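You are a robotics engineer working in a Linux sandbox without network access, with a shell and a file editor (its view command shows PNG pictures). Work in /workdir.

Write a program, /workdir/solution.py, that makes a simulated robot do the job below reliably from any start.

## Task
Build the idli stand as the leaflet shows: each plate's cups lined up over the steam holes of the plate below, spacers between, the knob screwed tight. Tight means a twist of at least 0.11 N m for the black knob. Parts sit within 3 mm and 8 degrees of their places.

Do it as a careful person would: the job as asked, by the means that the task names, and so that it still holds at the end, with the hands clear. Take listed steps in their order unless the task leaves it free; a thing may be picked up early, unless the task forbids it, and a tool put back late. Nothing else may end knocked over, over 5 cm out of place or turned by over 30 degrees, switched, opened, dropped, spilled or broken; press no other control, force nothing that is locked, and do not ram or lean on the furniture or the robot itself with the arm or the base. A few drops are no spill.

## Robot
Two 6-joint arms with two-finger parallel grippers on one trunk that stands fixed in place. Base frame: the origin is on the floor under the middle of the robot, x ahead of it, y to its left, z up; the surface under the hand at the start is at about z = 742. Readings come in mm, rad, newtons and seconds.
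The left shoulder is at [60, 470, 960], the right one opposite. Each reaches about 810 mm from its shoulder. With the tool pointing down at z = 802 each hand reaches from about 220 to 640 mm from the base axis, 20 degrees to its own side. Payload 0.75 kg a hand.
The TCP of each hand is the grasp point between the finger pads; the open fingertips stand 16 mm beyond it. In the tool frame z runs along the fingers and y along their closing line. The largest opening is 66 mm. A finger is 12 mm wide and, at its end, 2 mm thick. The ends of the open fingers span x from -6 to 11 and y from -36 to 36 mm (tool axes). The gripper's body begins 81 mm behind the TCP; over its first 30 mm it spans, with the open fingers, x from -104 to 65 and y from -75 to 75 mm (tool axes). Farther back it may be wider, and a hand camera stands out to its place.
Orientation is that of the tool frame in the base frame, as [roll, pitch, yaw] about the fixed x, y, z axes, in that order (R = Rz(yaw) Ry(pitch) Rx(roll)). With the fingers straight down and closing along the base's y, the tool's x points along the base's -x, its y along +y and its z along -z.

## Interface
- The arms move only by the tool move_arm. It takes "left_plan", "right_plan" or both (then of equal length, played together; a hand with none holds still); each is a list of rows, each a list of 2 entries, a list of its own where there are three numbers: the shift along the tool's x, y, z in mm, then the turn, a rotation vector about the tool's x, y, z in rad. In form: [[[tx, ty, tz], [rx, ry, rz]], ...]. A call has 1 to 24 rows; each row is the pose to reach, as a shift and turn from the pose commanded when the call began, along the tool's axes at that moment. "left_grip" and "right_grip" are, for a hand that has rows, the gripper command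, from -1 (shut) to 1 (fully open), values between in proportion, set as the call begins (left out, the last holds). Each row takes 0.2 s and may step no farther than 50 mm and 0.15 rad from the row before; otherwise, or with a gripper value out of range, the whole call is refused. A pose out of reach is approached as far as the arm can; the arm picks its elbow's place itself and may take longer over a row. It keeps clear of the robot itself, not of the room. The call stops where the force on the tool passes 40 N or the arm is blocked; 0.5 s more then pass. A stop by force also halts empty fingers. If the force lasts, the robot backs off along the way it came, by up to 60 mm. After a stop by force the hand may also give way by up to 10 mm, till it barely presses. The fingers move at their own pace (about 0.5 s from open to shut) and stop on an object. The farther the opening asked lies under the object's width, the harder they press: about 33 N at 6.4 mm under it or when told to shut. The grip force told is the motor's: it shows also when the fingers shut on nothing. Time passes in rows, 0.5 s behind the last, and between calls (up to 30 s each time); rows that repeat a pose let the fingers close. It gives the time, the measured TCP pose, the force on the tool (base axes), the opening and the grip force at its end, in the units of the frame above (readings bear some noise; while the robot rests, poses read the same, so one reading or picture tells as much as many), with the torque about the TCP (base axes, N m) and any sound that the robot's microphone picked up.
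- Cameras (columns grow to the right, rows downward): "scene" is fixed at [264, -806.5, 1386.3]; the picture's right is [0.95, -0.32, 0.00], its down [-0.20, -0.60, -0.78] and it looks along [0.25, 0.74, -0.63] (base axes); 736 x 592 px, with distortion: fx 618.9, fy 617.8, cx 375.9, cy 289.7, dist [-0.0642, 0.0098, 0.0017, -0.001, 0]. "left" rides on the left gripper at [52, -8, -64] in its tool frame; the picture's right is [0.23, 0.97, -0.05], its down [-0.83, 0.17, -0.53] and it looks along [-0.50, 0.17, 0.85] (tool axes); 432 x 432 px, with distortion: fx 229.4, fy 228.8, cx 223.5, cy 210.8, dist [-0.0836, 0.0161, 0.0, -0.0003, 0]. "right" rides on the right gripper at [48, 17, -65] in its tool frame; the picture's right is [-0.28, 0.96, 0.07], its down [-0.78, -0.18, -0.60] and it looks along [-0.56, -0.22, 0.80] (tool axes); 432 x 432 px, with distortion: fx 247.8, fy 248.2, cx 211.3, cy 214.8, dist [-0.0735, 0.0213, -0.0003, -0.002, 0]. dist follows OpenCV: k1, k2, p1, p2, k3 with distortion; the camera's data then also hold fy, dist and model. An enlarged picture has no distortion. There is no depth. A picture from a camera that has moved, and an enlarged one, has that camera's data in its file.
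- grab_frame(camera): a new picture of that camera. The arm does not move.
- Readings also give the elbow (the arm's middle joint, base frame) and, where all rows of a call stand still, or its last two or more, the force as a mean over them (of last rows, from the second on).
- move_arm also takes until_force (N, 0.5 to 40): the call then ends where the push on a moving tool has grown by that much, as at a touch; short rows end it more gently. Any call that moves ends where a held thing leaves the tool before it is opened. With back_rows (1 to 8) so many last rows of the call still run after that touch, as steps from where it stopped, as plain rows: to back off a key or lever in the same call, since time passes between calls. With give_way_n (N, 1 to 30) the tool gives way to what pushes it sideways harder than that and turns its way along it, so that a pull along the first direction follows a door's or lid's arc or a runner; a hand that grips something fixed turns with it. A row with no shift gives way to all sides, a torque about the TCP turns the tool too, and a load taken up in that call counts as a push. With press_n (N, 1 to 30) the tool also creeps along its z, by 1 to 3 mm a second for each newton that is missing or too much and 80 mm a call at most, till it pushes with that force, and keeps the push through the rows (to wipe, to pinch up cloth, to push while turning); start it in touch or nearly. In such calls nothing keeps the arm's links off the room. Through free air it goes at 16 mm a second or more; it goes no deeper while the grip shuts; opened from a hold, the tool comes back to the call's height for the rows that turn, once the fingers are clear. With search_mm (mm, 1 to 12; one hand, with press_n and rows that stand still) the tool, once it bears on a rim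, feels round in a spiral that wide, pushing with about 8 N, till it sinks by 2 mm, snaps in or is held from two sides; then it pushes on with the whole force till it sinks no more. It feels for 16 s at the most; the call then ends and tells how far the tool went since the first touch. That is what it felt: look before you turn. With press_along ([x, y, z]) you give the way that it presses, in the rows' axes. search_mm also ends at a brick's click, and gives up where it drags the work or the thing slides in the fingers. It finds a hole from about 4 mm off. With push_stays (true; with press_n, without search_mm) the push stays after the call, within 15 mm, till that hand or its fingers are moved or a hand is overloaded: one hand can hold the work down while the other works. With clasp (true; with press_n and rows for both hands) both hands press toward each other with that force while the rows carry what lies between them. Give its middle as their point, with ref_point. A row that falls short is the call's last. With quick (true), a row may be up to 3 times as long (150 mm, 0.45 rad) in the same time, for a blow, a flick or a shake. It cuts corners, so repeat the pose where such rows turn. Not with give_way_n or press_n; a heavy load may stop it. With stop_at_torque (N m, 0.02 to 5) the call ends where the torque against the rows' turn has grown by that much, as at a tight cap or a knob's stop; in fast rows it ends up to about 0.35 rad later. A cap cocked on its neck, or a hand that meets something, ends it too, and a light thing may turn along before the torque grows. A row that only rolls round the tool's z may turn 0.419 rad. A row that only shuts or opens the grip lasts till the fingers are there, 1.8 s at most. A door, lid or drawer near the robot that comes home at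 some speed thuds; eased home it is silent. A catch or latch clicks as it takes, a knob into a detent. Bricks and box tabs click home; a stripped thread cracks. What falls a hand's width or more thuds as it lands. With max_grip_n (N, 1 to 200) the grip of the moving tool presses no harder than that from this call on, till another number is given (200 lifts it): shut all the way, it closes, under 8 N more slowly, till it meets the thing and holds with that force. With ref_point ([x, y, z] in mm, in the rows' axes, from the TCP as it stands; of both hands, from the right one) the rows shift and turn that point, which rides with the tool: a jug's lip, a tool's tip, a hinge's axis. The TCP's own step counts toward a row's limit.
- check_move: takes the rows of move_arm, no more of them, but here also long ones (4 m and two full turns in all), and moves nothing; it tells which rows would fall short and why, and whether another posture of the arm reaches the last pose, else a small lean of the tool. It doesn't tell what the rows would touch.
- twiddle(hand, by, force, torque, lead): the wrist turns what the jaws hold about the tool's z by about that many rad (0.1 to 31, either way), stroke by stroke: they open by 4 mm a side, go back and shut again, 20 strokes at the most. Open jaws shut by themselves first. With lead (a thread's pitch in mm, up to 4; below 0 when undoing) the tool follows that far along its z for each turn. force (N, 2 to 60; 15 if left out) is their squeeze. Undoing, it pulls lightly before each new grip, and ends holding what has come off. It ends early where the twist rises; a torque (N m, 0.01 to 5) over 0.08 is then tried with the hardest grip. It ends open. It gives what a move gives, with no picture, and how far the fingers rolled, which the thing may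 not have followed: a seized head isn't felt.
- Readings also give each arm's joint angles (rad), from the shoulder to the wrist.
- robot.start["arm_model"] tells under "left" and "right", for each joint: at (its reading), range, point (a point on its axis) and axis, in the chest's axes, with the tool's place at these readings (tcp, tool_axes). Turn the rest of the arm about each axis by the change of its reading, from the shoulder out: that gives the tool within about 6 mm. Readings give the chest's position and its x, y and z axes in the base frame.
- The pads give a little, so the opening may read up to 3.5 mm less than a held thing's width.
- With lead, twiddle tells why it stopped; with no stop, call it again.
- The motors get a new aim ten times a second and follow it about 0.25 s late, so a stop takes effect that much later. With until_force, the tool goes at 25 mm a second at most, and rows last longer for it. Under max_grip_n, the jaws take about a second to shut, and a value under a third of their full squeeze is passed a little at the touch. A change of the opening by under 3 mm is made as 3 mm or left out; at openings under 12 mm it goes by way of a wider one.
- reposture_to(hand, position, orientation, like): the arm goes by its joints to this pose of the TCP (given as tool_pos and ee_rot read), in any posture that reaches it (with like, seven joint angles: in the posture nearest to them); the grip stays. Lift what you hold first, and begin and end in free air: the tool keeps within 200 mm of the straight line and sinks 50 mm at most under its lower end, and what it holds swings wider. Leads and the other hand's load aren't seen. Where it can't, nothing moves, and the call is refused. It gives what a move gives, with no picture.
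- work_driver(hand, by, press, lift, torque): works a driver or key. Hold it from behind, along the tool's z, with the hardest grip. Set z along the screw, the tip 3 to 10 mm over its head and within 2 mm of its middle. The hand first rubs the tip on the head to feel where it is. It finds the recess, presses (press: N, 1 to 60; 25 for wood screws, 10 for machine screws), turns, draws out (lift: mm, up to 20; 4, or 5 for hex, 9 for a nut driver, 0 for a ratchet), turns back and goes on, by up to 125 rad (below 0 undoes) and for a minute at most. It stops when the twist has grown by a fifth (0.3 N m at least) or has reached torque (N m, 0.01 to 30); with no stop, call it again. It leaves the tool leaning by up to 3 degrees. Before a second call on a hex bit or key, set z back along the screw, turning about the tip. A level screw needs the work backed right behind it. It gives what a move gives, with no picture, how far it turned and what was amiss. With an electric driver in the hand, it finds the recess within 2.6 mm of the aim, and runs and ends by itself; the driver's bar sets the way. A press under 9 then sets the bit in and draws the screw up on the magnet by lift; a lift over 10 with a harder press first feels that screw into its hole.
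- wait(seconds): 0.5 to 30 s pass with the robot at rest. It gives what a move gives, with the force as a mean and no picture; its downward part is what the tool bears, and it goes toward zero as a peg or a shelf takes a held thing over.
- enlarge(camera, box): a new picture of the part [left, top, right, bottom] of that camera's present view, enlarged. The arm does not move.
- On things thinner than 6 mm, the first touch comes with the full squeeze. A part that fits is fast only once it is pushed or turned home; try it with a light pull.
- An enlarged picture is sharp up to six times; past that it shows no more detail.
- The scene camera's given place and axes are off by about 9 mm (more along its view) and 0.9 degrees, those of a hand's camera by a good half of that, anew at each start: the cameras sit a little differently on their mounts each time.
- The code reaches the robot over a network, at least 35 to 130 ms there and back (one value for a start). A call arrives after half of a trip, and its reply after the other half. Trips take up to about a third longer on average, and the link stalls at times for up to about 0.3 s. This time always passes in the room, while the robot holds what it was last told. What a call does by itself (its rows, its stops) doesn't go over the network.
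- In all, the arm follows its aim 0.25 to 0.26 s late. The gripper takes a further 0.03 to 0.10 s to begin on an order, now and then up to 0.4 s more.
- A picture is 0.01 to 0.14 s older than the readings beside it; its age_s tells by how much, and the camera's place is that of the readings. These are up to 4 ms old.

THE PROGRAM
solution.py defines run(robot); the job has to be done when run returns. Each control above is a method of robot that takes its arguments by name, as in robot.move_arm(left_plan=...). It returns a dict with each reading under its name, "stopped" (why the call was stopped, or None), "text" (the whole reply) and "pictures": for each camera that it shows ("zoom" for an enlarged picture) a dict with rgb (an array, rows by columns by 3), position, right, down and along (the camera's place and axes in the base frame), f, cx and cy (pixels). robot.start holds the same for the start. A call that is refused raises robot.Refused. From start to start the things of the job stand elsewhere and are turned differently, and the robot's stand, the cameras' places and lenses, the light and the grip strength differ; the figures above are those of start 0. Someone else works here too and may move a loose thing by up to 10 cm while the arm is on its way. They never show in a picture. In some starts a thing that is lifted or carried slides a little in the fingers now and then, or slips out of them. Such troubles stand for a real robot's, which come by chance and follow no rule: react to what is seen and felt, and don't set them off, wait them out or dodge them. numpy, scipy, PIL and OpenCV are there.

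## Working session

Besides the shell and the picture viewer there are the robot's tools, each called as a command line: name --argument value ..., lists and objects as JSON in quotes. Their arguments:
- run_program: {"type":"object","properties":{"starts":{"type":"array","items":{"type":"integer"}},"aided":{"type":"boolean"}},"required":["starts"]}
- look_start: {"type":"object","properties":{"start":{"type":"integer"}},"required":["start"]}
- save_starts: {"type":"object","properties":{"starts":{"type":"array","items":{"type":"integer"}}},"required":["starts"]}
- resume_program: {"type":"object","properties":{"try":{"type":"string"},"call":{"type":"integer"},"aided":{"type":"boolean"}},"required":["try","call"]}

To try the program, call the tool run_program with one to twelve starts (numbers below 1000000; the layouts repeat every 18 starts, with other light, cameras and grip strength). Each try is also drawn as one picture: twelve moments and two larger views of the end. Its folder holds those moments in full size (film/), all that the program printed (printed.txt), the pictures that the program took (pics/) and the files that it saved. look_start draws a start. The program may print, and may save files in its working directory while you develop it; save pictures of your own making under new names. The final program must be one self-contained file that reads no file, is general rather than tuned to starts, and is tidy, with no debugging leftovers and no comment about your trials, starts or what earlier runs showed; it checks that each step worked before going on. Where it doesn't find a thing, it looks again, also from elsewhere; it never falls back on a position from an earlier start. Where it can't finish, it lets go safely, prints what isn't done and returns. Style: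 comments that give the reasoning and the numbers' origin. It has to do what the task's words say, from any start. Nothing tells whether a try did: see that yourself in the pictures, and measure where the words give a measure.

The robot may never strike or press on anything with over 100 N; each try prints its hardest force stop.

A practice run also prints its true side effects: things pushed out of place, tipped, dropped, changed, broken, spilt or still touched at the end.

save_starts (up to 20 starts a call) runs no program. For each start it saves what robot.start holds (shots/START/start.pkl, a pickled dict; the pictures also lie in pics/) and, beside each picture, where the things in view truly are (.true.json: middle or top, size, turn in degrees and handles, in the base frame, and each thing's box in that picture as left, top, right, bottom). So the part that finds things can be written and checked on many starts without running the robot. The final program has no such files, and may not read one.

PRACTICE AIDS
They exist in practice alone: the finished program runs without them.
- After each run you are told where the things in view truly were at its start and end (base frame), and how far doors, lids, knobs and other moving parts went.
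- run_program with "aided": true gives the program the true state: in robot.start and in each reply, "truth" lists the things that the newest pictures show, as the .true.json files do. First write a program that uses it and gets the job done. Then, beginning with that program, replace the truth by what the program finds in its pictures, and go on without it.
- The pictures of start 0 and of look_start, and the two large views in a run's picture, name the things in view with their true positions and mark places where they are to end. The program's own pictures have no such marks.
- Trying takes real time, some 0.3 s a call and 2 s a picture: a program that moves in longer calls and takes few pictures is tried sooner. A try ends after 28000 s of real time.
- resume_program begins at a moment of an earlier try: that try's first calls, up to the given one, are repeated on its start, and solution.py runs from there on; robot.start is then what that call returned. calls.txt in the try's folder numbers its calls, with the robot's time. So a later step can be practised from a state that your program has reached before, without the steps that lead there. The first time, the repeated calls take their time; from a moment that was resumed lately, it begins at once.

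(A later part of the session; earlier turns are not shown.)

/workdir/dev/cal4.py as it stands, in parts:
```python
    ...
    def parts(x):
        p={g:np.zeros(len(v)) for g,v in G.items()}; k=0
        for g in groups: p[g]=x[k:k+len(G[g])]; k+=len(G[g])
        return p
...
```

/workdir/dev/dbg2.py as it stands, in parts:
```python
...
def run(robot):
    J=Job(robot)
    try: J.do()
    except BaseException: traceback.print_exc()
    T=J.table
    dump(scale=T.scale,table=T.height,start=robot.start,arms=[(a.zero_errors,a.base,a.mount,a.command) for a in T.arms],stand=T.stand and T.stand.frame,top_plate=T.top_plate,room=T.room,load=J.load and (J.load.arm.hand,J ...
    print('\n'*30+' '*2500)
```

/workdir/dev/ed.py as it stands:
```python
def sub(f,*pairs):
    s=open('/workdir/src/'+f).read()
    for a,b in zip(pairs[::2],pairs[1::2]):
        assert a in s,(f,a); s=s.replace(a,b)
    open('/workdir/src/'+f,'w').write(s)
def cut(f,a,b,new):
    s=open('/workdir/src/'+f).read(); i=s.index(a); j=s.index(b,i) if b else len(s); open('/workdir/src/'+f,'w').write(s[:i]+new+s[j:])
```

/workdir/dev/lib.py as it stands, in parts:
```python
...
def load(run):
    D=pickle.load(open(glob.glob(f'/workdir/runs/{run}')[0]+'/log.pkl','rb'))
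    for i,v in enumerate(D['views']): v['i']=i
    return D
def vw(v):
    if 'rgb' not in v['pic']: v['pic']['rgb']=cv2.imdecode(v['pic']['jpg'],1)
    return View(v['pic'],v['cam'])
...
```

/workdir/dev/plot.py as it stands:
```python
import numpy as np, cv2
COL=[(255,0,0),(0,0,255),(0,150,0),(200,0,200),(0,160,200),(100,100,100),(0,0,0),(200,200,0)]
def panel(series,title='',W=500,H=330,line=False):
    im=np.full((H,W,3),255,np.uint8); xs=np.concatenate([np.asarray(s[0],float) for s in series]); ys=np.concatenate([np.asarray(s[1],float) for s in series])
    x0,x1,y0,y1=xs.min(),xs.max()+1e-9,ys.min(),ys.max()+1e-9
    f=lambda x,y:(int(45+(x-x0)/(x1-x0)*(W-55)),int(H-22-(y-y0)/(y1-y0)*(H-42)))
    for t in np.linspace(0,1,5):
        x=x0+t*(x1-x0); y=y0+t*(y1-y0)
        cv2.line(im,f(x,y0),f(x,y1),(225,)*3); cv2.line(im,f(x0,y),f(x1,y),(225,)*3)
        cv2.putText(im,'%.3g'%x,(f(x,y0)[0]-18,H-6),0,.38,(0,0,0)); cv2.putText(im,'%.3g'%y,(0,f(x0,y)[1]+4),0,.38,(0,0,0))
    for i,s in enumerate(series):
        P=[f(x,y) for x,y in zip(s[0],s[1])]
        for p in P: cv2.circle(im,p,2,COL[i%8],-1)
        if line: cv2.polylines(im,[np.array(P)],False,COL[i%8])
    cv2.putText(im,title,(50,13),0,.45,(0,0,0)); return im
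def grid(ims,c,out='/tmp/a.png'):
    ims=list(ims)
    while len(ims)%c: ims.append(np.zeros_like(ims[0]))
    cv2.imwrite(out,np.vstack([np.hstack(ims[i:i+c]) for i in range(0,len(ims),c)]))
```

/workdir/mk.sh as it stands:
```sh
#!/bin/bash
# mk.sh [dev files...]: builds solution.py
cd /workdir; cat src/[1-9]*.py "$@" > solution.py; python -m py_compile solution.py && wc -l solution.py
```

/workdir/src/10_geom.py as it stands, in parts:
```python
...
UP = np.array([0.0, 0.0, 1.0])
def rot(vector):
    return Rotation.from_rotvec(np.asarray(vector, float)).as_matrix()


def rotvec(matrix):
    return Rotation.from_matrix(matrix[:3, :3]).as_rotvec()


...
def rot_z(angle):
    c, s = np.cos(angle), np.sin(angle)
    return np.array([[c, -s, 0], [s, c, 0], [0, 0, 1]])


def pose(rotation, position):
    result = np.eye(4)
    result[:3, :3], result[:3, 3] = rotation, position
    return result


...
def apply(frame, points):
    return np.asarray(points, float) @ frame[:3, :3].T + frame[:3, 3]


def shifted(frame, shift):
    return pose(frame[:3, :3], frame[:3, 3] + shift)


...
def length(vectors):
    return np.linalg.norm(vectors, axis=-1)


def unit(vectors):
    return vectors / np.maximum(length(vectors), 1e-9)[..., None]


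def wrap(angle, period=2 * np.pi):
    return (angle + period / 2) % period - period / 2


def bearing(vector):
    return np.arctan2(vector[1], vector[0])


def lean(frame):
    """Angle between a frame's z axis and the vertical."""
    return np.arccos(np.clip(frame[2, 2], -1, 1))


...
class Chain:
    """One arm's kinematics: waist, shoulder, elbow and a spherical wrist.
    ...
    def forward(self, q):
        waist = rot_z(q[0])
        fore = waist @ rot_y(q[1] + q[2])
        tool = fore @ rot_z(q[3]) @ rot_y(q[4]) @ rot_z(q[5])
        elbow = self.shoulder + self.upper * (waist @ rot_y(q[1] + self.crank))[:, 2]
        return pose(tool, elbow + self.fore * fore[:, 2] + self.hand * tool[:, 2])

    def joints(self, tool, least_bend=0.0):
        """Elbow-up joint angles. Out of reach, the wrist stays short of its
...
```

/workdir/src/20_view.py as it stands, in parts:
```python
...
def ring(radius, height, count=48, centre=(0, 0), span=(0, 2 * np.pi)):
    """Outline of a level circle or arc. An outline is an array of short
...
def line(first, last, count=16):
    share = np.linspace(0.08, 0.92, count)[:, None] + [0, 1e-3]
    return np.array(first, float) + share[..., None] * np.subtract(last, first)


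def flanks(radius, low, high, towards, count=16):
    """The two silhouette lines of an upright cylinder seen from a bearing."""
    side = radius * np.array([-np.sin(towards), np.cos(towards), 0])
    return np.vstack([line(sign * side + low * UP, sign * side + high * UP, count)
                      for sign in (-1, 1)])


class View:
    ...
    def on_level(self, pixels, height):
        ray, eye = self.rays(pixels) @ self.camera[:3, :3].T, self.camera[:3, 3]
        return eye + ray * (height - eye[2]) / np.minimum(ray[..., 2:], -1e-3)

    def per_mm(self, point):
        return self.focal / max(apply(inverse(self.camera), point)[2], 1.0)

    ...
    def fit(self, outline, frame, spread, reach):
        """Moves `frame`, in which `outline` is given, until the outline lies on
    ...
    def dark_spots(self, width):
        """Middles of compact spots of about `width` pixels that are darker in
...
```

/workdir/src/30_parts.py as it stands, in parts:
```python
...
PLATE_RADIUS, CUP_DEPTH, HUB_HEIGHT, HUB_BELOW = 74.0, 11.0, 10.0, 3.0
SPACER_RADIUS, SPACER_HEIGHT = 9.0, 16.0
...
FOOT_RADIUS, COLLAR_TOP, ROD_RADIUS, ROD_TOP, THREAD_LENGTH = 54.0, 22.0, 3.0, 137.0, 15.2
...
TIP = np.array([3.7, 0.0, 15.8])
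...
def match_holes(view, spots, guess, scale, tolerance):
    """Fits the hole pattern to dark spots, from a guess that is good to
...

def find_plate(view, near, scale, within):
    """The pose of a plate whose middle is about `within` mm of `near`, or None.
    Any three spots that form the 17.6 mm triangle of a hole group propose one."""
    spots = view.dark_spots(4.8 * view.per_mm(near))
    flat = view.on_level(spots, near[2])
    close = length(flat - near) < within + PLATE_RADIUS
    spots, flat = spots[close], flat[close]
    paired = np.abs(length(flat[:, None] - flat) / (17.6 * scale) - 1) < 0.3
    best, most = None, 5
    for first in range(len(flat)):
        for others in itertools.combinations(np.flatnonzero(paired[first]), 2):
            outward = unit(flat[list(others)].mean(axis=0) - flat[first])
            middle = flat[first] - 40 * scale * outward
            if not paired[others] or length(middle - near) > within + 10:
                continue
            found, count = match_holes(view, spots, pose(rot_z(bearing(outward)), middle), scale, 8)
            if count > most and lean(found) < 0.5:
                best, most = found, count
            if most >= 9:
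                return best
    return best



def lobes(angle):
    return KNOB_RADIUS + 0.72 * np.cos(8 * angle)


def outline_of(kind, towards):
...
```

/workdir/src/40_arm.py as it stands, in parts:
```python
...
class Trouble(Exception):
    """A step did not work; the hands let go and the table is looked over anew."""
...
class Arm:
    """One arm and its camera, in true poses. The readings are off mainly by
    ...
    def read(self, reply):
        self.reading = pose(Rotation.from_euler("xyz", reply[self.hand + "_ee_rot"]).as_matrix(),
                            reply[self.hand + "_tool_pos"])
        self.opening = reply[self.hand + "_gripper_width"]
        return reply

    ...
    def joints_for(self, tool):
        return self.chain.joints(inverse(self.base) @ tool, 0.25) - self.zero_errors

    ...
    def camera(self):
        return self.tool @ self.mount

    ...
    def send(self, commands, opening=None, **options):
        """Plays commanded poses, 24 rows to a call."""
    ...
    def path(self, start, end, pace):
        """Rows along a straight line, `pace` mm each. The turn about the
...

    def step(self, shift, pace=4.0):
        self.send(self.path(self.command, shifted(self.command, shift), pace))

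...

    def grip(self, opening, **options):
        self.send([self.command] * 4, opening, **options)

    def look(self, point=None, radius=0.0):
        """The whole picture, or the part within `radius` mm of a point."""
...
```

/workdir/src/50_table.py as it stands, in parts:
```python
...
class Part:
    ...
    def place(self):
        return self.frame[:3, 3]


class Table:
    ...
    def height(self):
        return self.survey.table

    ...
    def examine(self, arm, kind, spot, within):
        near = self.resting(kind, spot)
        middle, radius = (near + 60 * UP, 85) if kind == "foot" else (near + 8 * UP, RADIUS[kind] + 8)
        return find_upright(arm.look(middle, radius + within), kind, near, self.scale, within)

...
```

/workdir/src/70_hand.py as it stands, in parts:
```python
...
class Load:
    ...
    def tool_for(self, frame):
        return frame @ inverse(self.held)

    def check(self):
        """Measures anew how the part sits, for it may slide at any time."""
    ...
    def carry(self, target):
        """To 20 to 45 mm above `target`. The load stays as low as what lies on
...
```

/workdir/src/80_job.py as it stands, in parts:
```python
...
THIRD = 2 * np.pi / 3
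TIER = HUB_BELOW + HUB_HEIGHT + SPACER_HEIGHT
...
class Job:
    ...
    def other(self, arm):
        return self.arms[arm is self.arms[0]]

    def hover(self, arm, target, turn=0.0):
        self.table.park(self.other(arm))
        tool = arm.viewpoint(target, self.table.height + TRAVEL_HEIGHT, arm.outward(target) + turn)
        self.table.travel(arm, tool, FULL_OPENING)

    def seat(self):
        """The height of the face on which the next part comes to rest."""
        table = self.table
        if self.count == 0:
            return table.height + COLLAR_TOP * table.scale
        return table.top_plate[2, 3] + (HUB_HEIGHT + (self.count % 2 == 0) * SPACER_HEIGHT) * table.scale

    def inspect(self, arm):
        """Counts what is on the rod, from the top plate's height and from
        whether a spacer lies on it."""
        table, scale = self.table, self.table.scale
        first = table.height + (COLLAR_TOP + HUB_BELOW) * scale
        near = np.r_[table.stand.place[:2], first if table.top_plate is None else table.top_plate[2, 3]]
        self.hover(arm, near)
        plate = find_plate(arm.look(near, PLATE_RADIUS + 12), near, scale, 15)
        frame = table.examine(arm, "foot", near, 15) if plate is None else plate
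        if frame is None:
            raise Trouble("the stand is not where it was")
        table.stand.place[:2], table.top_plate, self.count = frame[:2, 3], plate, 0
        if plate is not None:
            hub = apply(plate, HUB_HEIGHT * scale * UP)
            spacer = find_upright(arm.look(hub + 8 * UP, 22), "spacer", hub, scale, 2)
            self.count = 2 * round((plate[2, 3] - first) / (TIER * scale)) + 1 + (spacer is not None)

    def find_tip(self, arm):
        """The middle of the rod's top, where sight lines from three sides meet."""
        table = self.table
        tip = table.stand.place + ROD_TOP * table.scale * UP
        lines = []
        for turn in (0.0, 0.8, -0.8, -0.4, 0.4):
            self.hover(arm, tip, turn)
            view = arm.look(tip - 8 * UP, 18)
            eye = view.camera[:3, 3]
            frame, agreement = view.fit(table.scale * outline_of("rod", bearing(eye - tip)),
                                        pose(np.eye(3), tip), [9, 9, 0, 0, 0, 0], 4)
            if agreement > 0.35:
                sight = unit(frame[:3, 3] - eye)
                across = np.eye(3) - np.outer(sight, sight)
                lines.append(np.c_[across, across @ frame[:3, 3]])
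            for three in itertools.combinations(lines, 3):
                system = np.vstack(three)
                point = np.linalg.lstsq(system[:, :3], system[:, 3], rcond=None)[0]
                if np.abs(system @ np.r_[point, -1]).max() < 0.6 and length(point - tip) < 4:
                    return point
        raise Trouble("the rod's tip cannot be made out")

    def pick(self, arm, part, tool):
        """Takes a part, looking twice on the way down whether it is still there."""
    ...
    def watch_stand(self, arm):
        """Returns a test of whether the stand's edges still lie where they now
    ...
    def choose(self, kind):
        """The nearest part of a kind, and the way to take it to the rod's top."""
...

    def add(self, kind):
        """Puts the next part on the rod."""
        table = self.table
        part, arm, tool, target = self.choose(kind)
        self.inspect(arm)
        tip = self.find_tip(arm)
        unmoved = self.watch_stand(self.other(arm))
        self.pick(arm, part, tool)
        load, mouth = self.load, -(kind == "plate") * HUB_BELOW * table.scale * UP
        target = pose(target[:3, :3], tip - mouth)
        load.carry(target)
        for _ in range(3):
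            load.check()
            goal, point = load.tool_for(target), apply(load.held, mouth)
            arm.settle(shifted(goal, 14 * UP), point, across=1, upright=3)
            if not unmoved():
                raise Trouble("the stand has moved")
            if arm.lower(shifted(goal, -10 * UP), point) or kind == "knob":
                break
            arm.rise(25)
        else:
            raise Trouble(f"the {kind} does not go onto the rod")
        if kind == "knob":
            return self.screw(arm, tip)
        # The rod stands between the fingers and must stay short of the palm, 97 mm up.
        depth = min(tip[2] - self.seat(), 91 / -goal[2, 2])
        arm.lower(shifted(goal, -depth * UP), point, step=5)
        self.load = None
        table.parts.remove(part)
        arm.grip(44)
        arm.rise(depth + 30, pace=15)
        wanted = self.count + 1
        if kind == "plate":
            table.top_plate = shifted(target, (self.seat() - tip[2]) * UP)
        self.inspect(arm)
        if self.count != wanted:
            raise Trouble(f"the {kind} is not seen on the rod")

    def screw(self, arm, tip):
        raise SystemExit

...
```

```bash
cd /workdir && grep -v '^\s*$' runs/015_start2/printed.txt | cut -c1-200
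```

```text
516.5 pt [ 0.47  0.69 19.56] lag [  0.76   2.71 -10.16] F [1.7, -3.0, 1.9] w 14.8 23.1 [ 0.76  0.64 22.54] lean [ 0.57 -0.65] yaw 88.5 0.70
517.7 pt [-0.28  0.53  8.56] lag [  0.5    2.96 -16.73] F [3.3, -5.9, -0.4] w 14.8 22.9 [ 0.04  0.5  11.38] lean [ 0.62 -0.8 ] yaw 89.7 0.70
518.8 pt [-0.74  1.14  4.58] lag [ -0.03   3.77 -25.09] F [9.2, -16.6, -1.3] w 14.8 23.4 [-0.48  1.07  7.42] lean [ 0.67 -0.9 ] yaw 89.5 0.67
519.9 pt [-1.15 -0.21 10.69] lag [ -1.09   3.35 -26.43] F [8.7, -18.1, -1.7] w 14.8 22.8 [-0.93 -0.29 13.54] lean [ 0.32 -0.51] yaw 90.1 0.67
520.9 pt [-1.25 -0.   12.19] lag [ -2.11   3.39 -27.58] F [0.2, 0.3, -5.3] w 14.8 23.2 [-0.97 -0.01 15.08] lean [ 0.32 -0.11] yaw 90.0 0.68
521.8 pt [-1.47  0.46 12.19] lag [ -3.31   3.78 -29.03] F [2.1, -3.7, -5.6] w 14.8 23.3 [-1.24  0.39 15.02] lean [ 0.33 -0.6 ] yaw 90.0 0.67
522.7 pt [ 0.08 -1.58 19.25] lag [ -3.09   2.25 -23.38] F [-1.5, 3.5, -5.0] w 14.8 22.6 [ 0.3  -1.56 22.16] lean [0.08 0.32] yaw 89.8 0.70
523.8 pt [ 0.57 -0.89 16.14] lag [ -2.53   1.68 -22.28] F [7.7, -15.6, 0.8] w 14.8 22.9 [ 0.78 -0.87 18.99] lean [ 0.07 -0.02] yaw 90.1 0.71
524.7 pt [-0.11  0.12 10.46] lag [ -2.67   1.87 -26.27] F [9.1, -19.1, -0.8] w 14.8 22.9 [ 0.12  0.07 13.26] lean [ 0.2  -0.45] yaw 90.2 0.69
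525.6 pt [-0.26  0.3  10.49] lag [ -2.86   2.17 -29.1 ] F [5.8, -9.7, -4.1] w 14.8 22.8 [-0.04  0.26 13.29] lean [ 0.24 -0.45] yaw 90.2 0.68
526.5 pt [-1.02  2.12 11.53] lag [ -3.68   4.11 -30.91] F [1.6, -4.5, -6.8] w 14.8 22.9 [-0.73  2.19 14.42] lean [ 0.57 -0.54] yaw 90.1 0.71
527.4 pt [ 0.45 -0.63 20.24] lag [ -3.29   3.2  -24.08] F [-1.3, 1.6, -5.3] w 14.8 23.1 [ 0.71 -0.58 23.2 ] lean [0.14 0.36] yaw 89.9 0.72
528.5 pt [ 1.11 -1.54 19.13] lag [ -2.33   1.89 -20.19] F [7.0, -12.7, -0.4] w 14.8 22.7 [ 1.02 -1.38 22.02] lean [-0.32  0.81] yaw 89.5 0.71
529.6 pt [ 0.45 -0.16 11.34] lag [ -2.04   1.96 -23.89] F [7.5, -15.5, -0.7] w 14.8 23.2 [ 0.66 -0.16 14.17] lean [0.02 0.04] yaw 90.0 0.70
lower
530.5 pt [-0.17  0.99  7.08] lag [ -2.32   2.98 -26.19] F [9.6, -18.1, -0.6] w 14.8 22.8 [0.02 0.9  9.91] lean [ 0.22 -0.49] yaw 90.1 0.68
531.5 pt [-0.32  0.8   5.86] lag [ -2.6    3.28 -25.39] F [9.2, -17.7, -0.9] w 14.8 22.6 [-0.12  0.74  8.66] lean [ 0.13 -0.49] yaw 90.1 0.67
532.4 pt [0.19 0.86 4.76] lag [ -2.26   3.78 -24.49] F [8.1, -16.8, -0.8] w 14.8 22.6 [0.36 0.79 7.54] lean [ 0.09 -0.37] yaw 90.1 0.68
533.3 pt [0.45 0.35 4.74] lag [ -1.97   3.71 -22.49] F [6.2, -12.3, -0.9] w 14.8 23.0 [0.63 0.36 7.56] lean [-0.03 -0.05] yaw 90.0 0.68
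534.2 pt [ 0.82 -0.83  4.93] lag [ -1.44   2.78 -20.29] F [5.7, -11.5, -0.5] w 14.8 23.0 [ 0.91 -0.86  7.7 ] lean [-0.14  0.02] yaw 89.9 0.71
535.1 pt [ 0.55 -0.47  1.92] lag [ -1.33   2.77 -21.29] F [6.5, -13.6, -0.2] w 14.8 22.8 [ 0.67 -0.45  4.69] lean [-0.21  0.32] yaw 89.9 0.69
536.0 pt [ 0.29 -0.05 -0.36] lag [ -1.26   2.93 -21.59] F [7.3, -14.5, -1.1] w 14.8 23.0 [ 0.48 -0.04  2.42] lean [-0.05  0.23] yaw 89.9 0.70
536.9 pt [ 0.19  0.15 -2.56] lag [ -1.21   3.11 -21.79] F [7.3, -14.6, -1.0] w 14.8 23.2 [0.53 0.23 0.24] lean [0.15 0.04] yaw 90.0 0.73
537.8 pt [ 0.22  0.25 -4.48] lag [ -1.11   3.28 -21.69] F [7.2, -13.8, 0.0] w 14.8 22.7 [ 0.62  0.36 -1.68] lean [0.15 0.09] yaw 89.8 0.71
538.7 pt [ 0.23  0.4  -6.18] lag [ -1.     3.61 -21.39] F [7.3, -13.6, -1.1] w 14.8 23.1 [ 0.62  0.5  -3.38] lean [0.12 0.19] yaw 89.9 0.71
539.6 pt [ 0.34  0.1  -7.58] lag [ -0.79   3.51 -20.79] F [6.1, -12.3, -0.7] w 14.8 22.6 [ 0.68  0.2  -4.79] lean [0.05 0.3 ] yaw 89.8 0.68
540.6 pt [ 0.25  0.2  -8.88] lag [ -0.72   3.66 -20.09] F [7.0, -12.4, -0.8] w 14.8 22.2 [ 0.54  0.36 -6.1 ] lean [0.   0.37] yaw 89.9 0.68
541.5 pt [ 0.37  0.09 -8.89] lag [ -0.49   3.66 -18.96] F [5.2, -8.8, -0.1] w 14.8 22.8 [ 0.61  0.33 -6.14] lean [-0.1   0.66] yaw 90.1 0.65
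542.4 pt [ -0.47   0.74 -12.08] lag [ -1.11   4.31 -21.05] F [6.9, -11.4, -1.0] w 14.8 23.3 [-0.28  0.8  -9.29] lean [-0.12  0.22] yaw 90.1 0.64
lower
543.3 pt [  0.03  -0.07 -14.5 ] lag [ -0.94   3.98 -18.45] F [6.9, -10.1, -1.7] w 14.8 23.3 [  0.3    0.06 -11.69] lean [-0.15  0.45] yaw 90.0 0.59
544.6 pt [ -0.4    0.22 -17.83] lag [ -1.42   4.24 -16.75] F [4.2, -9.9, -1.0] w 14.8 22.8 [ -0.18   0.33 -15.01] lean [-0.31  0.43] yaw 90.1 0.62
545.5 pt [ -0.37  -0.23 -20.93] lag [ -1.62   3.95 -14.85] F [3.6, -7.5, 0.5] w 14.8 23.2 [ -0.12  -0.12 -18.11] lean [-0.29  0.51] yaw 90.2 0.61
546.4 pt [  0.55  -1.41 -21.06] lag [-1.01  2.73 -9.95] F [1.5, -3.0, 2.3] w 14.8 23.0 [  0.73  -1.25 -18.29] lean [-0.53  0.98] yaw 90.0 0.58
547.6 pt [  0.54  -1.36 -25.08] lag [-0.83  2.13 -8.95] F [1.0, -2.8, 0.6] w 14.8 22.7 [  0.71  -1.17 -22.31] lean [-0.64  0.9 ] yaw 90.1 0.60
548.5 pt [  0.32  -1.29 -29.  ] lag [-0.86  1.55 -7.85] F [1.4, -2.9, 1.1] w 14.8 22.4 [  0.44  -1.19 -26.22] lean [-0.84  1.03] yaw 90.1 0.64
549.4 pt [  0.25  -0.54 -33.21] lag [-0.8   1.7  -7.05] F [1.2, -2.9, 1.3] w 14.8 23.3 [  0.48  -0.36 -30.38] lean [-0.77  1.34] yaw 90.2 0.66
550.3 pt [  0.05  -0.41 -37.63] lag [-0.98  1.63 -6.45] F [0.2, -1.6, 2.0] w 14.8 22.9 [  0.23  -0.25 -34.83] lean [-0.9   1.42] yaw 90.2 0.66
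551.2 pt [  0.18  -0.4  -42.63] lag [-0.86  1.43 -6.45] F [0.5, -1.2, 1.7] w 14.8 22.5 [  0.15  -0.33 -39.88] lean [-1.09  1.27] yaw 90.3 0.62
552.1 pt [  0.1   -0.35 -47.42] lag [-0.87  1.33 -6.25] F [-0.3, -1.5, 2.2] w 14.8 23.6 [  0.05  -0.23 -44.64] lean [-1.11  1.53] yaw 90.4 0.66
553.0 pt [  0.23  -0.15 -52.02] lag [-0.72  1.35 -5.85] F [1.5, -1.8, 1.9] w 14.8 22.8 [  0.22  -0.01 -49.23] lean [-1.06  1.37] yaw 90.5 0.67
554.0 pt [ -0.04  -0.05 -56.52] lag [-0.9   1.38 -5.35] F [0.6, -1.9, 3.1] w 14.8 22.8 [ -0.14   0.06 -53.76] lean [-1.23  1.46] yaw 90.4 0.63
554.9 pt [  0.2   -0.04 -61.62] lag [-0.72  1.36 -5.45] F [0.3, -1.0, 2.5] w 14.8 23.1 [  0.11   0.08 -58.69] lean [-1.18  1.83] yaw 90.4 0.61
555.8 pt [ -0.12   0.68 -66.55] lag [-1.02  2.04 -5.35] F [1.0, -3.0, 2.5] w 14.8 23.0 [ -0.19   0.76 -63.61] lean [-1.29  1.86] yaw 90.4 0.59
557.0 pt [ -0.03   0.65 -71.73] lag [-0.97  2.28 -5.55] F [0.2, -0.8, 2.5] w 14.8 23.1 [ -0.03   0.72 -68.78] lean [-1.22  1.58] yaw 90.6 0.68
557.9 pt [  0.21   0.55 -76.33] lag [-0.79  2.5  -5.15] F [0.9, 0.4, 1.8] w 14.8 23.6 [  0.25   0.64 -73.41] lean [-1.19  1.49] yaw 90.6 0.70
558.8 pt [  0.24   0.6  -81.63] lag [-0.68  2.78 -5.45] F [-0.1, -0.4, 1.4] w 14.8 23.2 [  0.3    0.67 -78.68] lean [-1.21  1.41] yaw 90.7 0.71
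559.7 pt [  0.52  -0.27 -83.14] lag [-0.36  2.28 -1.95] F [0.3, 1.3, 6.9] w 14.8 23.1 [  0.5   -0.06 -80.26] lean [-1.27  0.51] yaw 90.3 0.71
560.6 pt [  0.92  -1.34 -83.77] lag [0.19 1.15 2.45] F [1.2, -1.6, 13.5] w 14.8 23.2 [  0.88  -0.8  -81.21] lean [-0.83 -1.12] yaw 90.0 0.65
561.6 pt [  1.4   -2.34 -85.21] lag [ 0.95 -0.42  6.05] F [0.2, 0.2, 13.9] w 15.2 23.2 [  1.2   -1.17 -81.18] lean [-0.64 -1.19] yaw 89.4 0.66
563.8 pt [  6.72  -2.07 -85.77] lag [ 6.05 -0.02  5.55] F [2.8, -3.8, 10.0] w 43.7 0.1 None 0.17
```

```bash
cd /workdir/dev && cat > g8.py <<'EOF'
from lib import *
np.set_printoptions(precision=1,suppress=True,linewidth=200,formatter={'float':lambda x:'%6.1f'%x})
D=load('015_start2'); S=load('014_start2')['start']; c=Chain(S,'left'); q0=None
for v in D['views']:
    q=c.joints(v['reading']); k=c.joints(v['command'])
    if q0 is not None: print('dcmd',1000*(k-k0),'dq',1000*(q-q0),'lead',1000*(k-q))
    q0,k0=q,k
EOF
python g8.py | head -42
```

```text
dcmd [  -1.0  -12.1   38.1    0.4  -36.5  -15.5] dq [  -1.0   -0.5   37.6   -0.4  -37.7  -18.5] lead [  -3.0  -33.9   10.2   -0.4  -13.8   -3.9]
dcmd [   0.1  -11.8    8.4   -0.0   -7.4   -2.3] dq [   0.2    0.1   13.1   -0.9  -10.5    1.9] lead [  -3.1  -45.8    5.5    0.5  -10.7   -8.2]
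dcmd [  -0.0  -10.1   -5.3    0.6    3.0   -2.9] dq [  -1.9  -15.9   10.0    0.2   -9.4   -9.6] lead [  -1.3  -40.0   -9.9    0.9    1.7   -1.4]
dcmd [   1.6    1.7  -12.0   -0.3   10.2    2.0] dq [   0.0   -1.8   -1.7   -0.0    3.5    0.1] lead [   0.3  -36.5  -20.2    0.6    8.5    0.4]
dcmd [   1.6    2.9  -10.3   -0.3    7.3    1.9] dq [  -0.5    0.4   -1.0    1.5    3.2   -0.4] lead [   2.4  -34.0  -29.5   -1.1   12.6    2.8]
dcmd [   1.6    5.7  -15.4   -0.3    9.6    2.0] dq [   0.9    0.8  -24.5   -1.0   13.9    2.3] lead [   3.0  -29.1  -20.3   -0.3    8.4    2.4]
dcmd [   1.0   -7.5   28.0   -0.0  -20.5    0.2] dq [   1.3   -1.7   13.5    0.1  -11.8   -1.2] lead [   2.7  -35.0   -5.9   -0.5   -0.3    3.8]
dcmd [  -0.1   -5.0   15.0    0.1  -10.0   -0.5] dq [  -0.6    2.5   14.0    1.3  -10.2   -2.0] lead [   3.2  -42.5   -4.9   -1.7   -0.1    5.2]
dcmd [   0.1    0.7  -10.8   -0.1   10.1    0.5] dq [   0.6   -0.2    0.3   -1.8    0.8    0.9] lead [   2.6  -41.5  -16.0    0.0    9.1    4.8]
dcmd [   0.1    2.1  -13.2   -0.1   11.1    0.6] dq [   0.5   -1.4   -1.1   -0.3   10.6    1.2] lead [   2.2  -38.0  -28.1    0.3    9.7    4.2]
dcmd [  -0.1   12.1  -29.1   -0.1   17.0    0.5] dq [  -0.9   -0.7  -27.1    1.8   14.4   -0.9] lead [   3.0  -25.1  -30.1   -1.6   12.2    5.6]
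dcmd [  -0.1   -4.6   25.2    0.1  -20.6   -0.9] dq [   0.9    0.2    3.6   -1.7   -8.7    2.5] lead [   1.9  -29.9   -8.4    0.2    0.4    2.1]
dcmd [  -0.4   -9.1   30.6    0.2  -21.5   -1.2] dq [  -0.4   -1.0   27.6    1.7  -21.7   -1.3] lead [   2.0  -38.1   -5.4   -1.3    0.6    2.2]
dcmd [  -0.3   -0.9    8.3    0.1   -7.4   -0.6] dq [   0.7    0.7   12.7   -1.6   -8.0    0.7] lead [   1.0  -39.6   -9.8    0.4    1.2    0.8]
dcmd [  -0.3    3.0    1.1    0.1   -4.1   -0.4] dq [  -1.1   -0.1    4.3    1.9   -5.1   -1.6] lead [   1.8  -36.5  -13.0   -1.4    2.2    2.0]
dcmd [  -0.1    2.7    1.6    0.0   -4.3   -0.3] dq [   1.2   -0.7    5.1   -1.0   -6.2    1.0] lead [   0.5  -33.1  -16.5   -0.3    4.1    0.7]
dcmd [  -0.5    2.2    2.5    0.1   -4.7   -0.7] dq [  -0.6    1.0   -1.7    1.4   -1.1   -0.8] lead [   0.6  -31.8  -12.3   -1.6    0.4    0.8]
dcmd [  -0.5    0.7    5.4    0.1   -6.1   -0.8] dq [  -0.0    1.7   -3.6   -1.2   -2.2    1.9] lead [   0.1  -32.9   -3.2   -0.3   -3.5   -1.9]
dcmd [  -0.3   -2.7   11.7    0.1   -9.0   -0.7] dq [  -0.1   -3.9   17.5    0.0  -15.8   -0.8] lead [  -0.1  -31.6   -9.1   -0.2    3.4   -1.8]
dcmd [  -0.2   -1.3    9.2    0.1   -7.8   -0.6] dq [   0.3    1.6    4.5   -0.8   -3.4    0.4] lead [  -0.7  -34.6   -4.4    0.7   -1.1   -2.7]
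dcmd [  -0.2    0.1    6.5    0.1   -6.6   -0.5] dq [   0.0   -0.1    7.5    0.1   -7.4   -0.3] lead [  -0.9  -34.4   -5.4    0.7   -0.2   -2.9]
dcmd [  -0.2    0.8    5.2    0.1   -6.0   -0.5] dq [  -0.2    0.1    6.3    1.0   -6.8   -0.7] lead [  -0.9  -33.7   -6.5   -0.2    0.6   -2.7]
dcmd [  -0.3    1.1    4.7    0.1   -5.8   -0.5] dq [   0.5   -1.8    9.2   -1.0   -9.2    0.3] lead [  -1.7  -30.8  -11.0    0.9    4.0   -3.5]
dcmd [  -0.4    1.5    3.9    0.1   -5.4   -0.6] dq [  -0.1    2.5   -0.0    0.0   -2.5   -0.2] lead [  -1.9  -31.9   -7.0    1.0    1.1   -3.9]
dcmd [  -0.3    0.7    5.4    0.1   -6.1   -0.6] dq [  -0.1    0.1    4.2    0.0   -4.3   -0.2] lead [  -2.2  -31.3   -5.8    1.0   -0.7   -4.2]
dcmd [  -0.3    0.7    2.5    0.1   -3.2   -0.4] dq [  -0.1   -0.6    1.2    0.6   -1.9   -2.4] lead [  -2.3  -30.0   -4.5    0.4   -2.0   -2.2]
dcmd [  -0.3    0.3    3.2    0.1   -3.5   -0.5] dq [  -1.0    0.6    9.5    0.7   -6.9   -1.3] lead [  -1.7  -30.3  -10.8   -0.2    1.5   -1.4]
dcmd [   0.1    4.8    7.7    0.1  -12.6   -0.5] dq [   0.4   -0.5    9.3   -1.0  -15.1   -0.2] lead [  -2.1  -25.0  -12.4    0.9    4.0   -1.7]
dcmd [   0.0    2.6   11.8    0.1  -14.5   -0.6] dq [  -1.0   -1.9   14.8    1.6  -14.7   -2.0] lead [  -1.1  -20.5  -15.4   -0.5    4.3   -0.4]
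dcmd [   0.2    4.1    9.1    0.1  -13.2   -0.3] dq [   0.0    2.5    5.8   -0.9  -10.1   -0.3] lead [  -0.8  -18.8  -12.2    0.5    1.2   -0.4]
dcmd [   0.4    3.4   10.5    0.1  -13.9   -0.2] dq [   0.3    1.1   -1.3    0.1   -5.7    1.9] lead [  -0.8  -16.5   -0.5    0.5   -7.0   -2.5]
dcmd [   0.1    0.1   16.8    0.2  -16.8   -0.6] dq [  -0.2   -0.8   15.3    0.6  -18.1   -1.2] lead [  -0.4  -15.7    1.0    0.1   -5.7   -1.9]
dcmd [   0.1    0.6   15.8    0.2  -16.4   -0.6] dq [  -0.6   -0.3   13.9    0.9  -16.4    0.4] lead [   0.3  -14.8    2.9   -0.6   -5.7   -2.8]
dcmd [   0.3    1.4   14.4    0.2  -15.8   -0.4] dq [   0.9   -1.3   16.8   -0.9  -17.3    0.3] lead [  -0.3  -12.2    0.5    0.5   -4.1   -3.5]
dcmd [   0.0    3.4   10.7    0.2  -14.0   -0.6] dq [  -0.3   -1.1   17.4    0.2  -20.8   -1.3] lead [   0.0   -7.8   -6.2    0.5    2.6   -2.8]
dcmd [   0.1    4.1    9.3    0.2  -13.4   -0.5] dq [   0.2    5.5    6.7    0.2  -12.2   -0.4] lead [  -0.0   -9.2   -3.6    0.5    1.4   -2.9]
dcmd [   0.0    4.3    9.0    0.2  -13.3   -0.6] dq [   0.5    3.6    9.7   -1.7  -14.5   -0.5] lead [  -0.5   -8.5   -4.2    2.4    2.6   -2.9]
dcmd [   0.1    4.7    8.2    0.2  -12.9   -0.5] dq [   0.3    4.7    6.8    0.1  -11.5   -0.1] lead [  -0.8   -8.6   -2.8    2.5    1.3   -3.3]
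dcmd [  -0.1    5.2    7.2    0.2  -12.5   -0.7] dq [  -0.4    4.4    7.2    0.2  -11.5   -0.9] lead [  -0.5   -7.7   -2.8    2.5    0.3   -3.1]
dcmd [   0.0    5.9    5.9    0.2  -11.8   -0.5] dq [   0.3    6.7    4.7    0.1  -11.5   -0.2] lead [  -0.8   -8.5   -1.6    2.5   -0.0   -3.4]
dcmd [  -0.1    5.9    5.9    0.2  -11.9   -0.7] dq [  -0.7    2.0   13.2    2.3  -16.2   -2.2] lead [  -0.3   -4.6   -8.9    0.5    4.3   -1.9]
dcmd [  -0.2    7.9    2.2    0.2  -10.1   -0.7] dq [  -0.2   10.1   -1.6    0.9   -5.3   -1.6] lead [  -0.3   -6.8   -5.0   -0.2   -0.5   -1.0]
```

```bash
cd /workdir/dev && cat > g8.py <<'EOF'
from lib import *
np.set_printoptions(precision=1,suppress=True,linewidth=200,formatter={'float':lambda x:'%4.0f'%x})
for run in ('012_start0','012_start3','012_start5','012_start8','014_start1','014_start2'):
    D=load(run); n=run.split('start')[1]; S=pickle.load(open(f'/workdir/shots/{n}/start.pkl','rb'))
    for h in ('left','right'):
        c=Chain(S,h); R=[]
        for v in D['views']:
            if v['h']==h:
                q=c.joints(v['reading']); k=c.joints(v['command']); w=v['reading'][:3,3]-c.hand*v['reading'][:3,2]-c.shoulder
                R.append(np.r_[length(w[:2]),1000*(k-q)])
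        R=np.unique(np.array(R),axis=0); o=''
        for lo,hi in ((0,380),(380,700)):
            r=R[(R[:,0]>lo)&(R[:,0]<hi)]
            if len(r): o+=f" | {len(r):2d} sh {np.percentile(r[:,2],[0,15,85,100])} el {np.percentile(r[:,3],[0,15,85,100])} wr {np.percentile(r[:,5],[0,15,85,100])}"
        print(n,h[0],o)
EOF
python g8.py
```

```text
0 l  |  8 sh [ -27  -22   -5   -1] el [ -16  -15    3    4] wr [  -8   -6    3    7] | 26 sh [ -36  -30   -0    1] el [ -35  -26   -3    5] wr [  -7   -3    8   14]
0 r  | 16 sh [ -26  -22   -2    3] el [ -20  -13    2    4] wr [  -8   -5    5   14] | 35 sh [ -41  -34   -1    7] el [ -36  -29   -4   -0] wr [  -9   -4   11   16]
3 l  | 10 sh [ -24  -22   -4   -1] el [ -16  -11    2    5] wr [  -9   -7    4    5] | 31 sh [ -40  -29   -2    7] el [ -38  -20   -4    2] wr [  -7   -2    7   18]
3 r  | 15 sh [ -23  -22   -5   -3] el [ -17  -14    2    3] wr [  -8   -4    5    8] | 36 sh [ -42  -36   -3    0] el [ -33  -22   -0    3] wr [  -9   -3    8   13]
5 l  | 15 sh [ -22  -18   -2    2] el [ -19  -16   -1    2] wr [  -6   -2    5    6] | 36 sh [ -40  -32   -0    6] el [ -38  -26   -5    1] wr [  -8   -2   10   16]
5 r  | 10 sh [ -28  -23   -3   -2] el [ -18  -15    3    5] wr [  -7   -4    4    5] | 31 sh [ -49  -28   -3    6] el [ -43  -22   -3   15] wr [ -14   -3    7   16]
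8 l  |  9 sh [ -30  -25   -4   -3] el [ -16  -15   -1    4] wr [  -7   -3    5    5] | 32 sh [ -41  -34   -2    3] el [ -34  -21   -2    1] wr [  -9   -3    8   16]
8 r  | 15 sh [ -29  -26   -6   -1] el [ -20  -15    3    4] wr [  -7   -4    7    8] | 36 sh [ -36  -33   -3    0] el [ -29  -21   -2    7] wr [ -13   -2    7   12]
1 l  | 14 sh [ -22  -19   -2    1] el [ -17  -16    0    2] wr [  -6   -5    4    6] | 39 sh [ -44  -30   -3    2] el [ -33  -22   -1   10] wr [ -12   -6    7   16]
1 r  | 22 sh [ -24  -21   -2    1] el [ -18  -15   -1    4] wr [  -5   -3    8   11] | 55 sh [ -39  -34   -3    2] el [ -29  -18   -1    5] wr [ -12   -2    6   12]
2 l  | 13 sh [ -30  -25   -1    2] el [ -18  -15    1    7] wr [  -7   -4    6    9] | 52 sh [ -44  -32   -0   15] el [ -65  -22    0   12] wr [ -12   -4    8   33]
2 r  | 16 sh [ -27  -20   -1    1] el [ -20  -17    3    8] wr [ -10   -4    6    8] | 43 sh [ -44  -32   -1    9] el [ -50  -21   -0   16] wr [ -11   -4    8   20]
```

```bash
cd /workdir/dev && cat > /tmp/e.py <<'EOF'
import sys; sys.path.insert(0,'/workdir/dev')
from ed import *
cut('40_arm.py','    def step(self','    def grip(self','''    def past_friction(self, goal):
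        """The command that takes the hand to a true pose close by. Shoulder and
        elbow stick: to sink, their commands must be less than 0.012 and 0.008 rad
        above them; to lift, 0.06 and 0.04 mrad for each mm of the wrist's reach."""
        now = self.chain.joints(self.reading)
        change, lead = self.joints_for(goal) - now, self.chain.joints(self.command) - now
        reach = length((apply(self.reading, -self.chain.hand * UP) - self.chain.shoulder)[:2])
        for joint, sinking, lifting in ((1, 0.012, 6e-5 * reach), (2, 0.008, 4e-5 * reach)):
            if change[joint] > 0.002:
                lead[joint] = max(lead[joint], -sinking)
            elif change[joint] < -0.002:
                lead[joint] = min(lead[joint], -lifting)
        return self.chain.forward(now + change + lead)

    def trim(self, goal):
        self.send(self.path(self.command, self.past_friction(goal), 15))

    def rise(self, height, pace=10.0):
        """Straight up. With the shoulder still stuck, the elbow alone would
        first drag the hand 7 mm sideways."""
        start = self.past_friction(shifted(self.tool, 3 * UP))
        self.send(self.path(self.command, start, 30)
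                  + self.path(start, shifted(start, (height - 3) * UP), pace))

    def lower(self, goal, point=TIP, step=2.0):
        """Straight down in short steps, which keep `point` within 0.5 mm of its
        line. If something bears the hand (with some 5 N) before it is there,
        takes the push off again and returns False."""
        for _ in range(80):
            gap = apply(goal, point) - apply(self.tool, point)
            if gap[2] > -0.8:
                return True
            if self.reading[2, 3] - self.command[2, 3] > 6:
                break
            self.trim(shifted(self.tool, np.r_[np.clip(0.5 * gap[:2], -1, 1), max(gap[2], -step)]))
        self.send(self.path(self.command, shifted(self.reading, 6 * UP), 15))
        return False

    def settle(self, goal, point=TIP, across=1.0, upright=3.0, angle=0.03):
        """Trims the command until `point` of the tool is where `goal` has it, to
        within `across` mm sideways and `upright` mm in height."""
        for _ in range(12):
            tool = self.tool
            gap = apply(goal, point) - apply(tool, point)
            turn = rotvec(goal[:3, :3] @ tool[:3, :3].T)
            if length(gap[:2]) < across and abs(gap[2]) < upright and length(turn) < angle:
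                return
            turned = rot(0.7 * turn * (length(turn) > angle / 2)) @ tool[:3, :3]
            self.trim(pose(turned, apply(tool, point) + 0.7 * gap - turned @ point))

''')
cut('30_parts.py','def find_plate(','def lobes(','''def find_plate(view, near, scale, within):
    """The pose of a plate whose middle shows within `within` mm of `near`, or
    None. Any three spots that form a hole group's triangle propose one, and
    the triangle's side, which is 17.6 mm, gives its distance."""
    eye = view.camera[:3, 3]
    spots = view.dark_spots(4.8 * view.per_mm(near))
    flat = view.on_level(spots, near[2])
    close = length(flat - near) < within + PLATE_RADIUS
    spots, flat = spots[close], flat[close]
    sides = length(flat[:, None] - flat) / (17.6 * scale)
    paired = np.abs(sides - 1) < 0.3
    best, most = None, 5
    for first in range(len(flat)):
        for others in itertools.combinations(np.flatnonzero(paired[first]), 2):
            outward = unit(flat[list(others)].mean(axis=0) - flat[first])
            size = (sides[first, others].sum() + sides[others]) / 3
            middle = eye + (flat[first] - eye) / size - 40 * scale * outward
            if not paired[others] or length(np.cross(unit(near - eye), middle - eye)) > within + 10:
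                continue
            found, count = match_holes(view, spots, pose(rot_z(bearing(outward)), middle), scale, 8)
            if count > most and lean(found) < 0.5:
                best, most = found, count
            if most >= 9:
                return best
    return best


''')
s=open('/workdir/src/30_parts.py').read()
open('/workdir/src/30_parts.py','w').write(s+'''

def spacer_evidence(view, hub, scale):
    """How much better a spacer on a hub's top fits the picture than the bare
    top does. The far sixth of each ring is left out: the rod hides it."""
    towards = bearing(view.camera[:3, 3] - hub)
    front, most = towards + np.array([-1.3, 1.3]), towards + np.array([-2.6, 2.6])
    spacer = np.vstack([ring(SPACER_RADIUS, SPACER_HEIGHT, 40, span=most), ring(3.8, 15, 12, span=front),
                        flanks(SPACER_RADIUS, 0, SPACER_HEIGHT, towards, 10)])
    bare = np.vstack([ring(7, 0, 24, span=most), ring(3.8, 0, 24, span=(towards - 2, towards + 2))])
    frame, spread = pose(np.eye(3), hub), [2, 2, 0, 0, 0, 0]
    return view.fit(scale * spacer, frame, spread, 1.5)[1] - view.fit(scale * bare, frame, spread, 0.5)[1]
''')
cut('80_job.py','    def inspect(self','    def find_tip(','''    def inspect(self, arm):
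        """Counts the plates and spacers on the rod, from the top plate's height
        and from whether a spacer lies on it."""
        table, scale = self.table, self.table.scale
        first = table.height + (COLLAR_TOP + HUB_BELOW) * scale
        near = np.r_[table.stand.place[:2], first if table.top_plate is None else table.top_plate[2, 3]]
        evidence = 0.0
        for turn in (0.0, 0.8, -0.8):
            self.hover(arm, near, turn)
            plate = find_plate(arm.look(near, PLATE_RADIUS + 12), near, scale, 15)
            frame = table.examine(arm, "foot", near, 15) if plate is None else plate
            if frame is None:
                continue
            table.stand.place[:2], table.top_plate, self.count = frame[:2, 3], plate, 0
            if plate is None:
                return
            hub = apply(plate, HUB_HEIGHT * scale * UP)
            evidence += spacer_evidence(arm.look(hub + 8 * UP, 22), hub, scale)
            self.count = 2 * round((plate[2, 3] - first) / (TIER * scale)) + 1 + int(evidence > 0)
            if abs(evidence) > 0.25:
                return
        raise Trouble("the stand cannot be made out where it was")

''')
cut('80_job.py','    def add(self','    def screw(','''    def add(self, kind):
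        """Puts the next part on the rod."""
        table, before = self.table, self.count
        part, arm, tool, target = self.choose(kind)
        self.inspect(arm)
        if self.count != before:
            raise Trouble("the rod does not hold what it should")
        tip = self.find_tip(arm)
        unmoved = self.watch_stand(self.other(arm))
        self.pick(arm, part, tool)
        load, mouth = self.load, -(kind == "plate") * HUB_BELOW * table.scale * UP
        yaw = bearing(target[:, 0])
        if kind == "plate" and before:
            yaw += wrap(bearing(table.top_plate[:, 0]) + THIRD / 2 - yaw, THIRD)
        target = pose(rot_z(yaw), tip - mouth)
        load.carry(target)
        for _ in range(3):
            load.check()
            goal, point = load.tool_for(target), apply(load.held, mouth)
            arm.settle(shifted(goal, 14 * UP), point)
            if not unmoved():
                raise Trouble("the stand has moved")
            if kind == "knob":
                return self.screw(arm, tip)
            if arm.lower(shifted(goal, -10 * UP), point):
                break
            arm.rise(25)
        else:
            raise Trouble(f"the {kind} does not go onto the rod")
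        # The part is let go 1.5 mm short of its seat, since fingertips that bear on
        # a plate turn it as they open. The rod, which stands between the fingers,
        # must stay short of the palm, 97 mm up.
        depth = min(tip[2] - self.seat() - 1.5, 91 / -goal[2, 2])
        arm.lower(shifted(goal, (10 - depth) * UP), point, step=6)
        load.check()
        goal, point = load.tool_for(target), apply(load.held, mouth)
        arm.settle(shifted(goal, (8 - depth) * UP), point, across=1.5, upright=5, angle=0.04)
        arm.lower(shifted(goal, -depth * UP), point, step=3)
        self.load = None
        table.parts.remove(part)
        arm.grip(44)
        arm.rise(depth + 30, pace=15)
        if kind == "plate":
            table.top_plate = shifted(target, (self.seat() - tip[2]) * UP)
        self.inspect(arm)
        if self.count != before + 1:
            raise Trouble(f"the {kind} is not seen on the rod")

''')
EOF
python /tmp/e.py && cat >> dbg2.py <<'EOF'
STEPS=open('steps.txt','w')
_send=Arm.send
def _dsend(s,c,*a,**k):
    import sys
    f=sys._getframe(1); names=f.f_code.co_name+'<'+f.f_back.f_code.co_name
    try: return _send(s,c,*a,**k)
    finally:
        r=LAST[0]; t=s.tool
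        print(r['time'],s.hand[0],names,len(c),'tip',apply(t,TIP).round(1),'ax',np.degrees(t[:2,2]).round(1),'yaw %.1f'%np.degrees(bearing(t[:,1])),'lead',(1000*(s.chain.joints(s.command)-s.chain.joints(s.reading))).round().astype(int),'F',r[s.hand+'_ft_force'],'w',s.opening,r['stopped'] or '',r.get('sound') or '',file=STEPS,flush=True)
Arm.send=_dsend
def _screw(s,arm,tip):
    EXTRA.update(tip=tip,hand=arm.hand); raise SystemExit
EXTRA={}
Job.screw=_screw
EOF
sed -i 's/dump(scale=T.scale,/dump(**EXTRA,scale=T.scale,/' dbg2.py
cat > g9.py <<'EOF'
from lib import *
# old vs new find_plate on logged views
import time
for run in ('012_start3','014_start1','014_start2'):
    D=load(run); n=k=0; t=time.time()
    for v in D['views']:
        if v['tag'] in('sight_plate','identify') or v['tag']=='inspect' and v['radius']>50:
            f=find_plate(vw(v),v['point'],D['scale'],40); n+=1; k+=f is not None
            if f is None: print(v['i'],v['tag'],end='; ')
    print(run,n,k,time.time()-t)
EOF
python g9.py; cd .. && ./mk.sh dev/dbg.py dev/dbg2.py
```

```text
1446 solution.pyTraceback (most recent call last):
  File "/workdir/dev/g9.py", line 8, in <module>
    f=find_plate(vw(v),v['point'],D['scale'],40); n+=1; k+=f is not None
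                                  ~^^^^^^^^^
KeyError: 'scale'
```

```bash
cd /workdir/dev && cat > /tmp/e.py <<'EOF'
import sys; sys.path.insert(0,'/workdir/dev')
from ed import *
sub('80_job.py','''        load.check()
        goal, point = load.tool_for(target), apply(load.held, mouth)
        arm.settle(shifted(goal, (8 - depth) * UP), point, across=1.5, upright=5, angle=0.04)
''','''        if kind == "plate":
            load.check()
            goal, point = load.tool_for(target), apply(load.held, mouth)
            arm.settle(shifted(goal, (8 - depth) * UP), point, across=1.5, upright=5, angle=0.04)
''')
EOF
python /tmp/e.py; sed -i "s/'012_start3',//" g9.py; python g9.py; cd .. && ./mk.sh dev/dbg.py dev/dbg2.py
```

```text
3 sight_plate; 4 sight_plate; 5 sight_plate; 9 sight_plate; 10 sight_plate; 11 sight_plate; 54 identify; 55 identify; 60 identify; 102 inspect; 104 inspect; 106 inspect; 108 inspect; 111 identify; 112 identify; 117 identify; 157 inspect; 159 inspect; 161 inspect; 163 inspect; 190 identify; 191 identify; 196 identify; 251 identify; 252 identify; 257 identify; 014_start1 74 48 1.6364176273345947
94 inspect; 100 inspect; 102 inspect; 104 inspect; 014_start2 55 51 1.3682763576507568
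1447 solution.py
```

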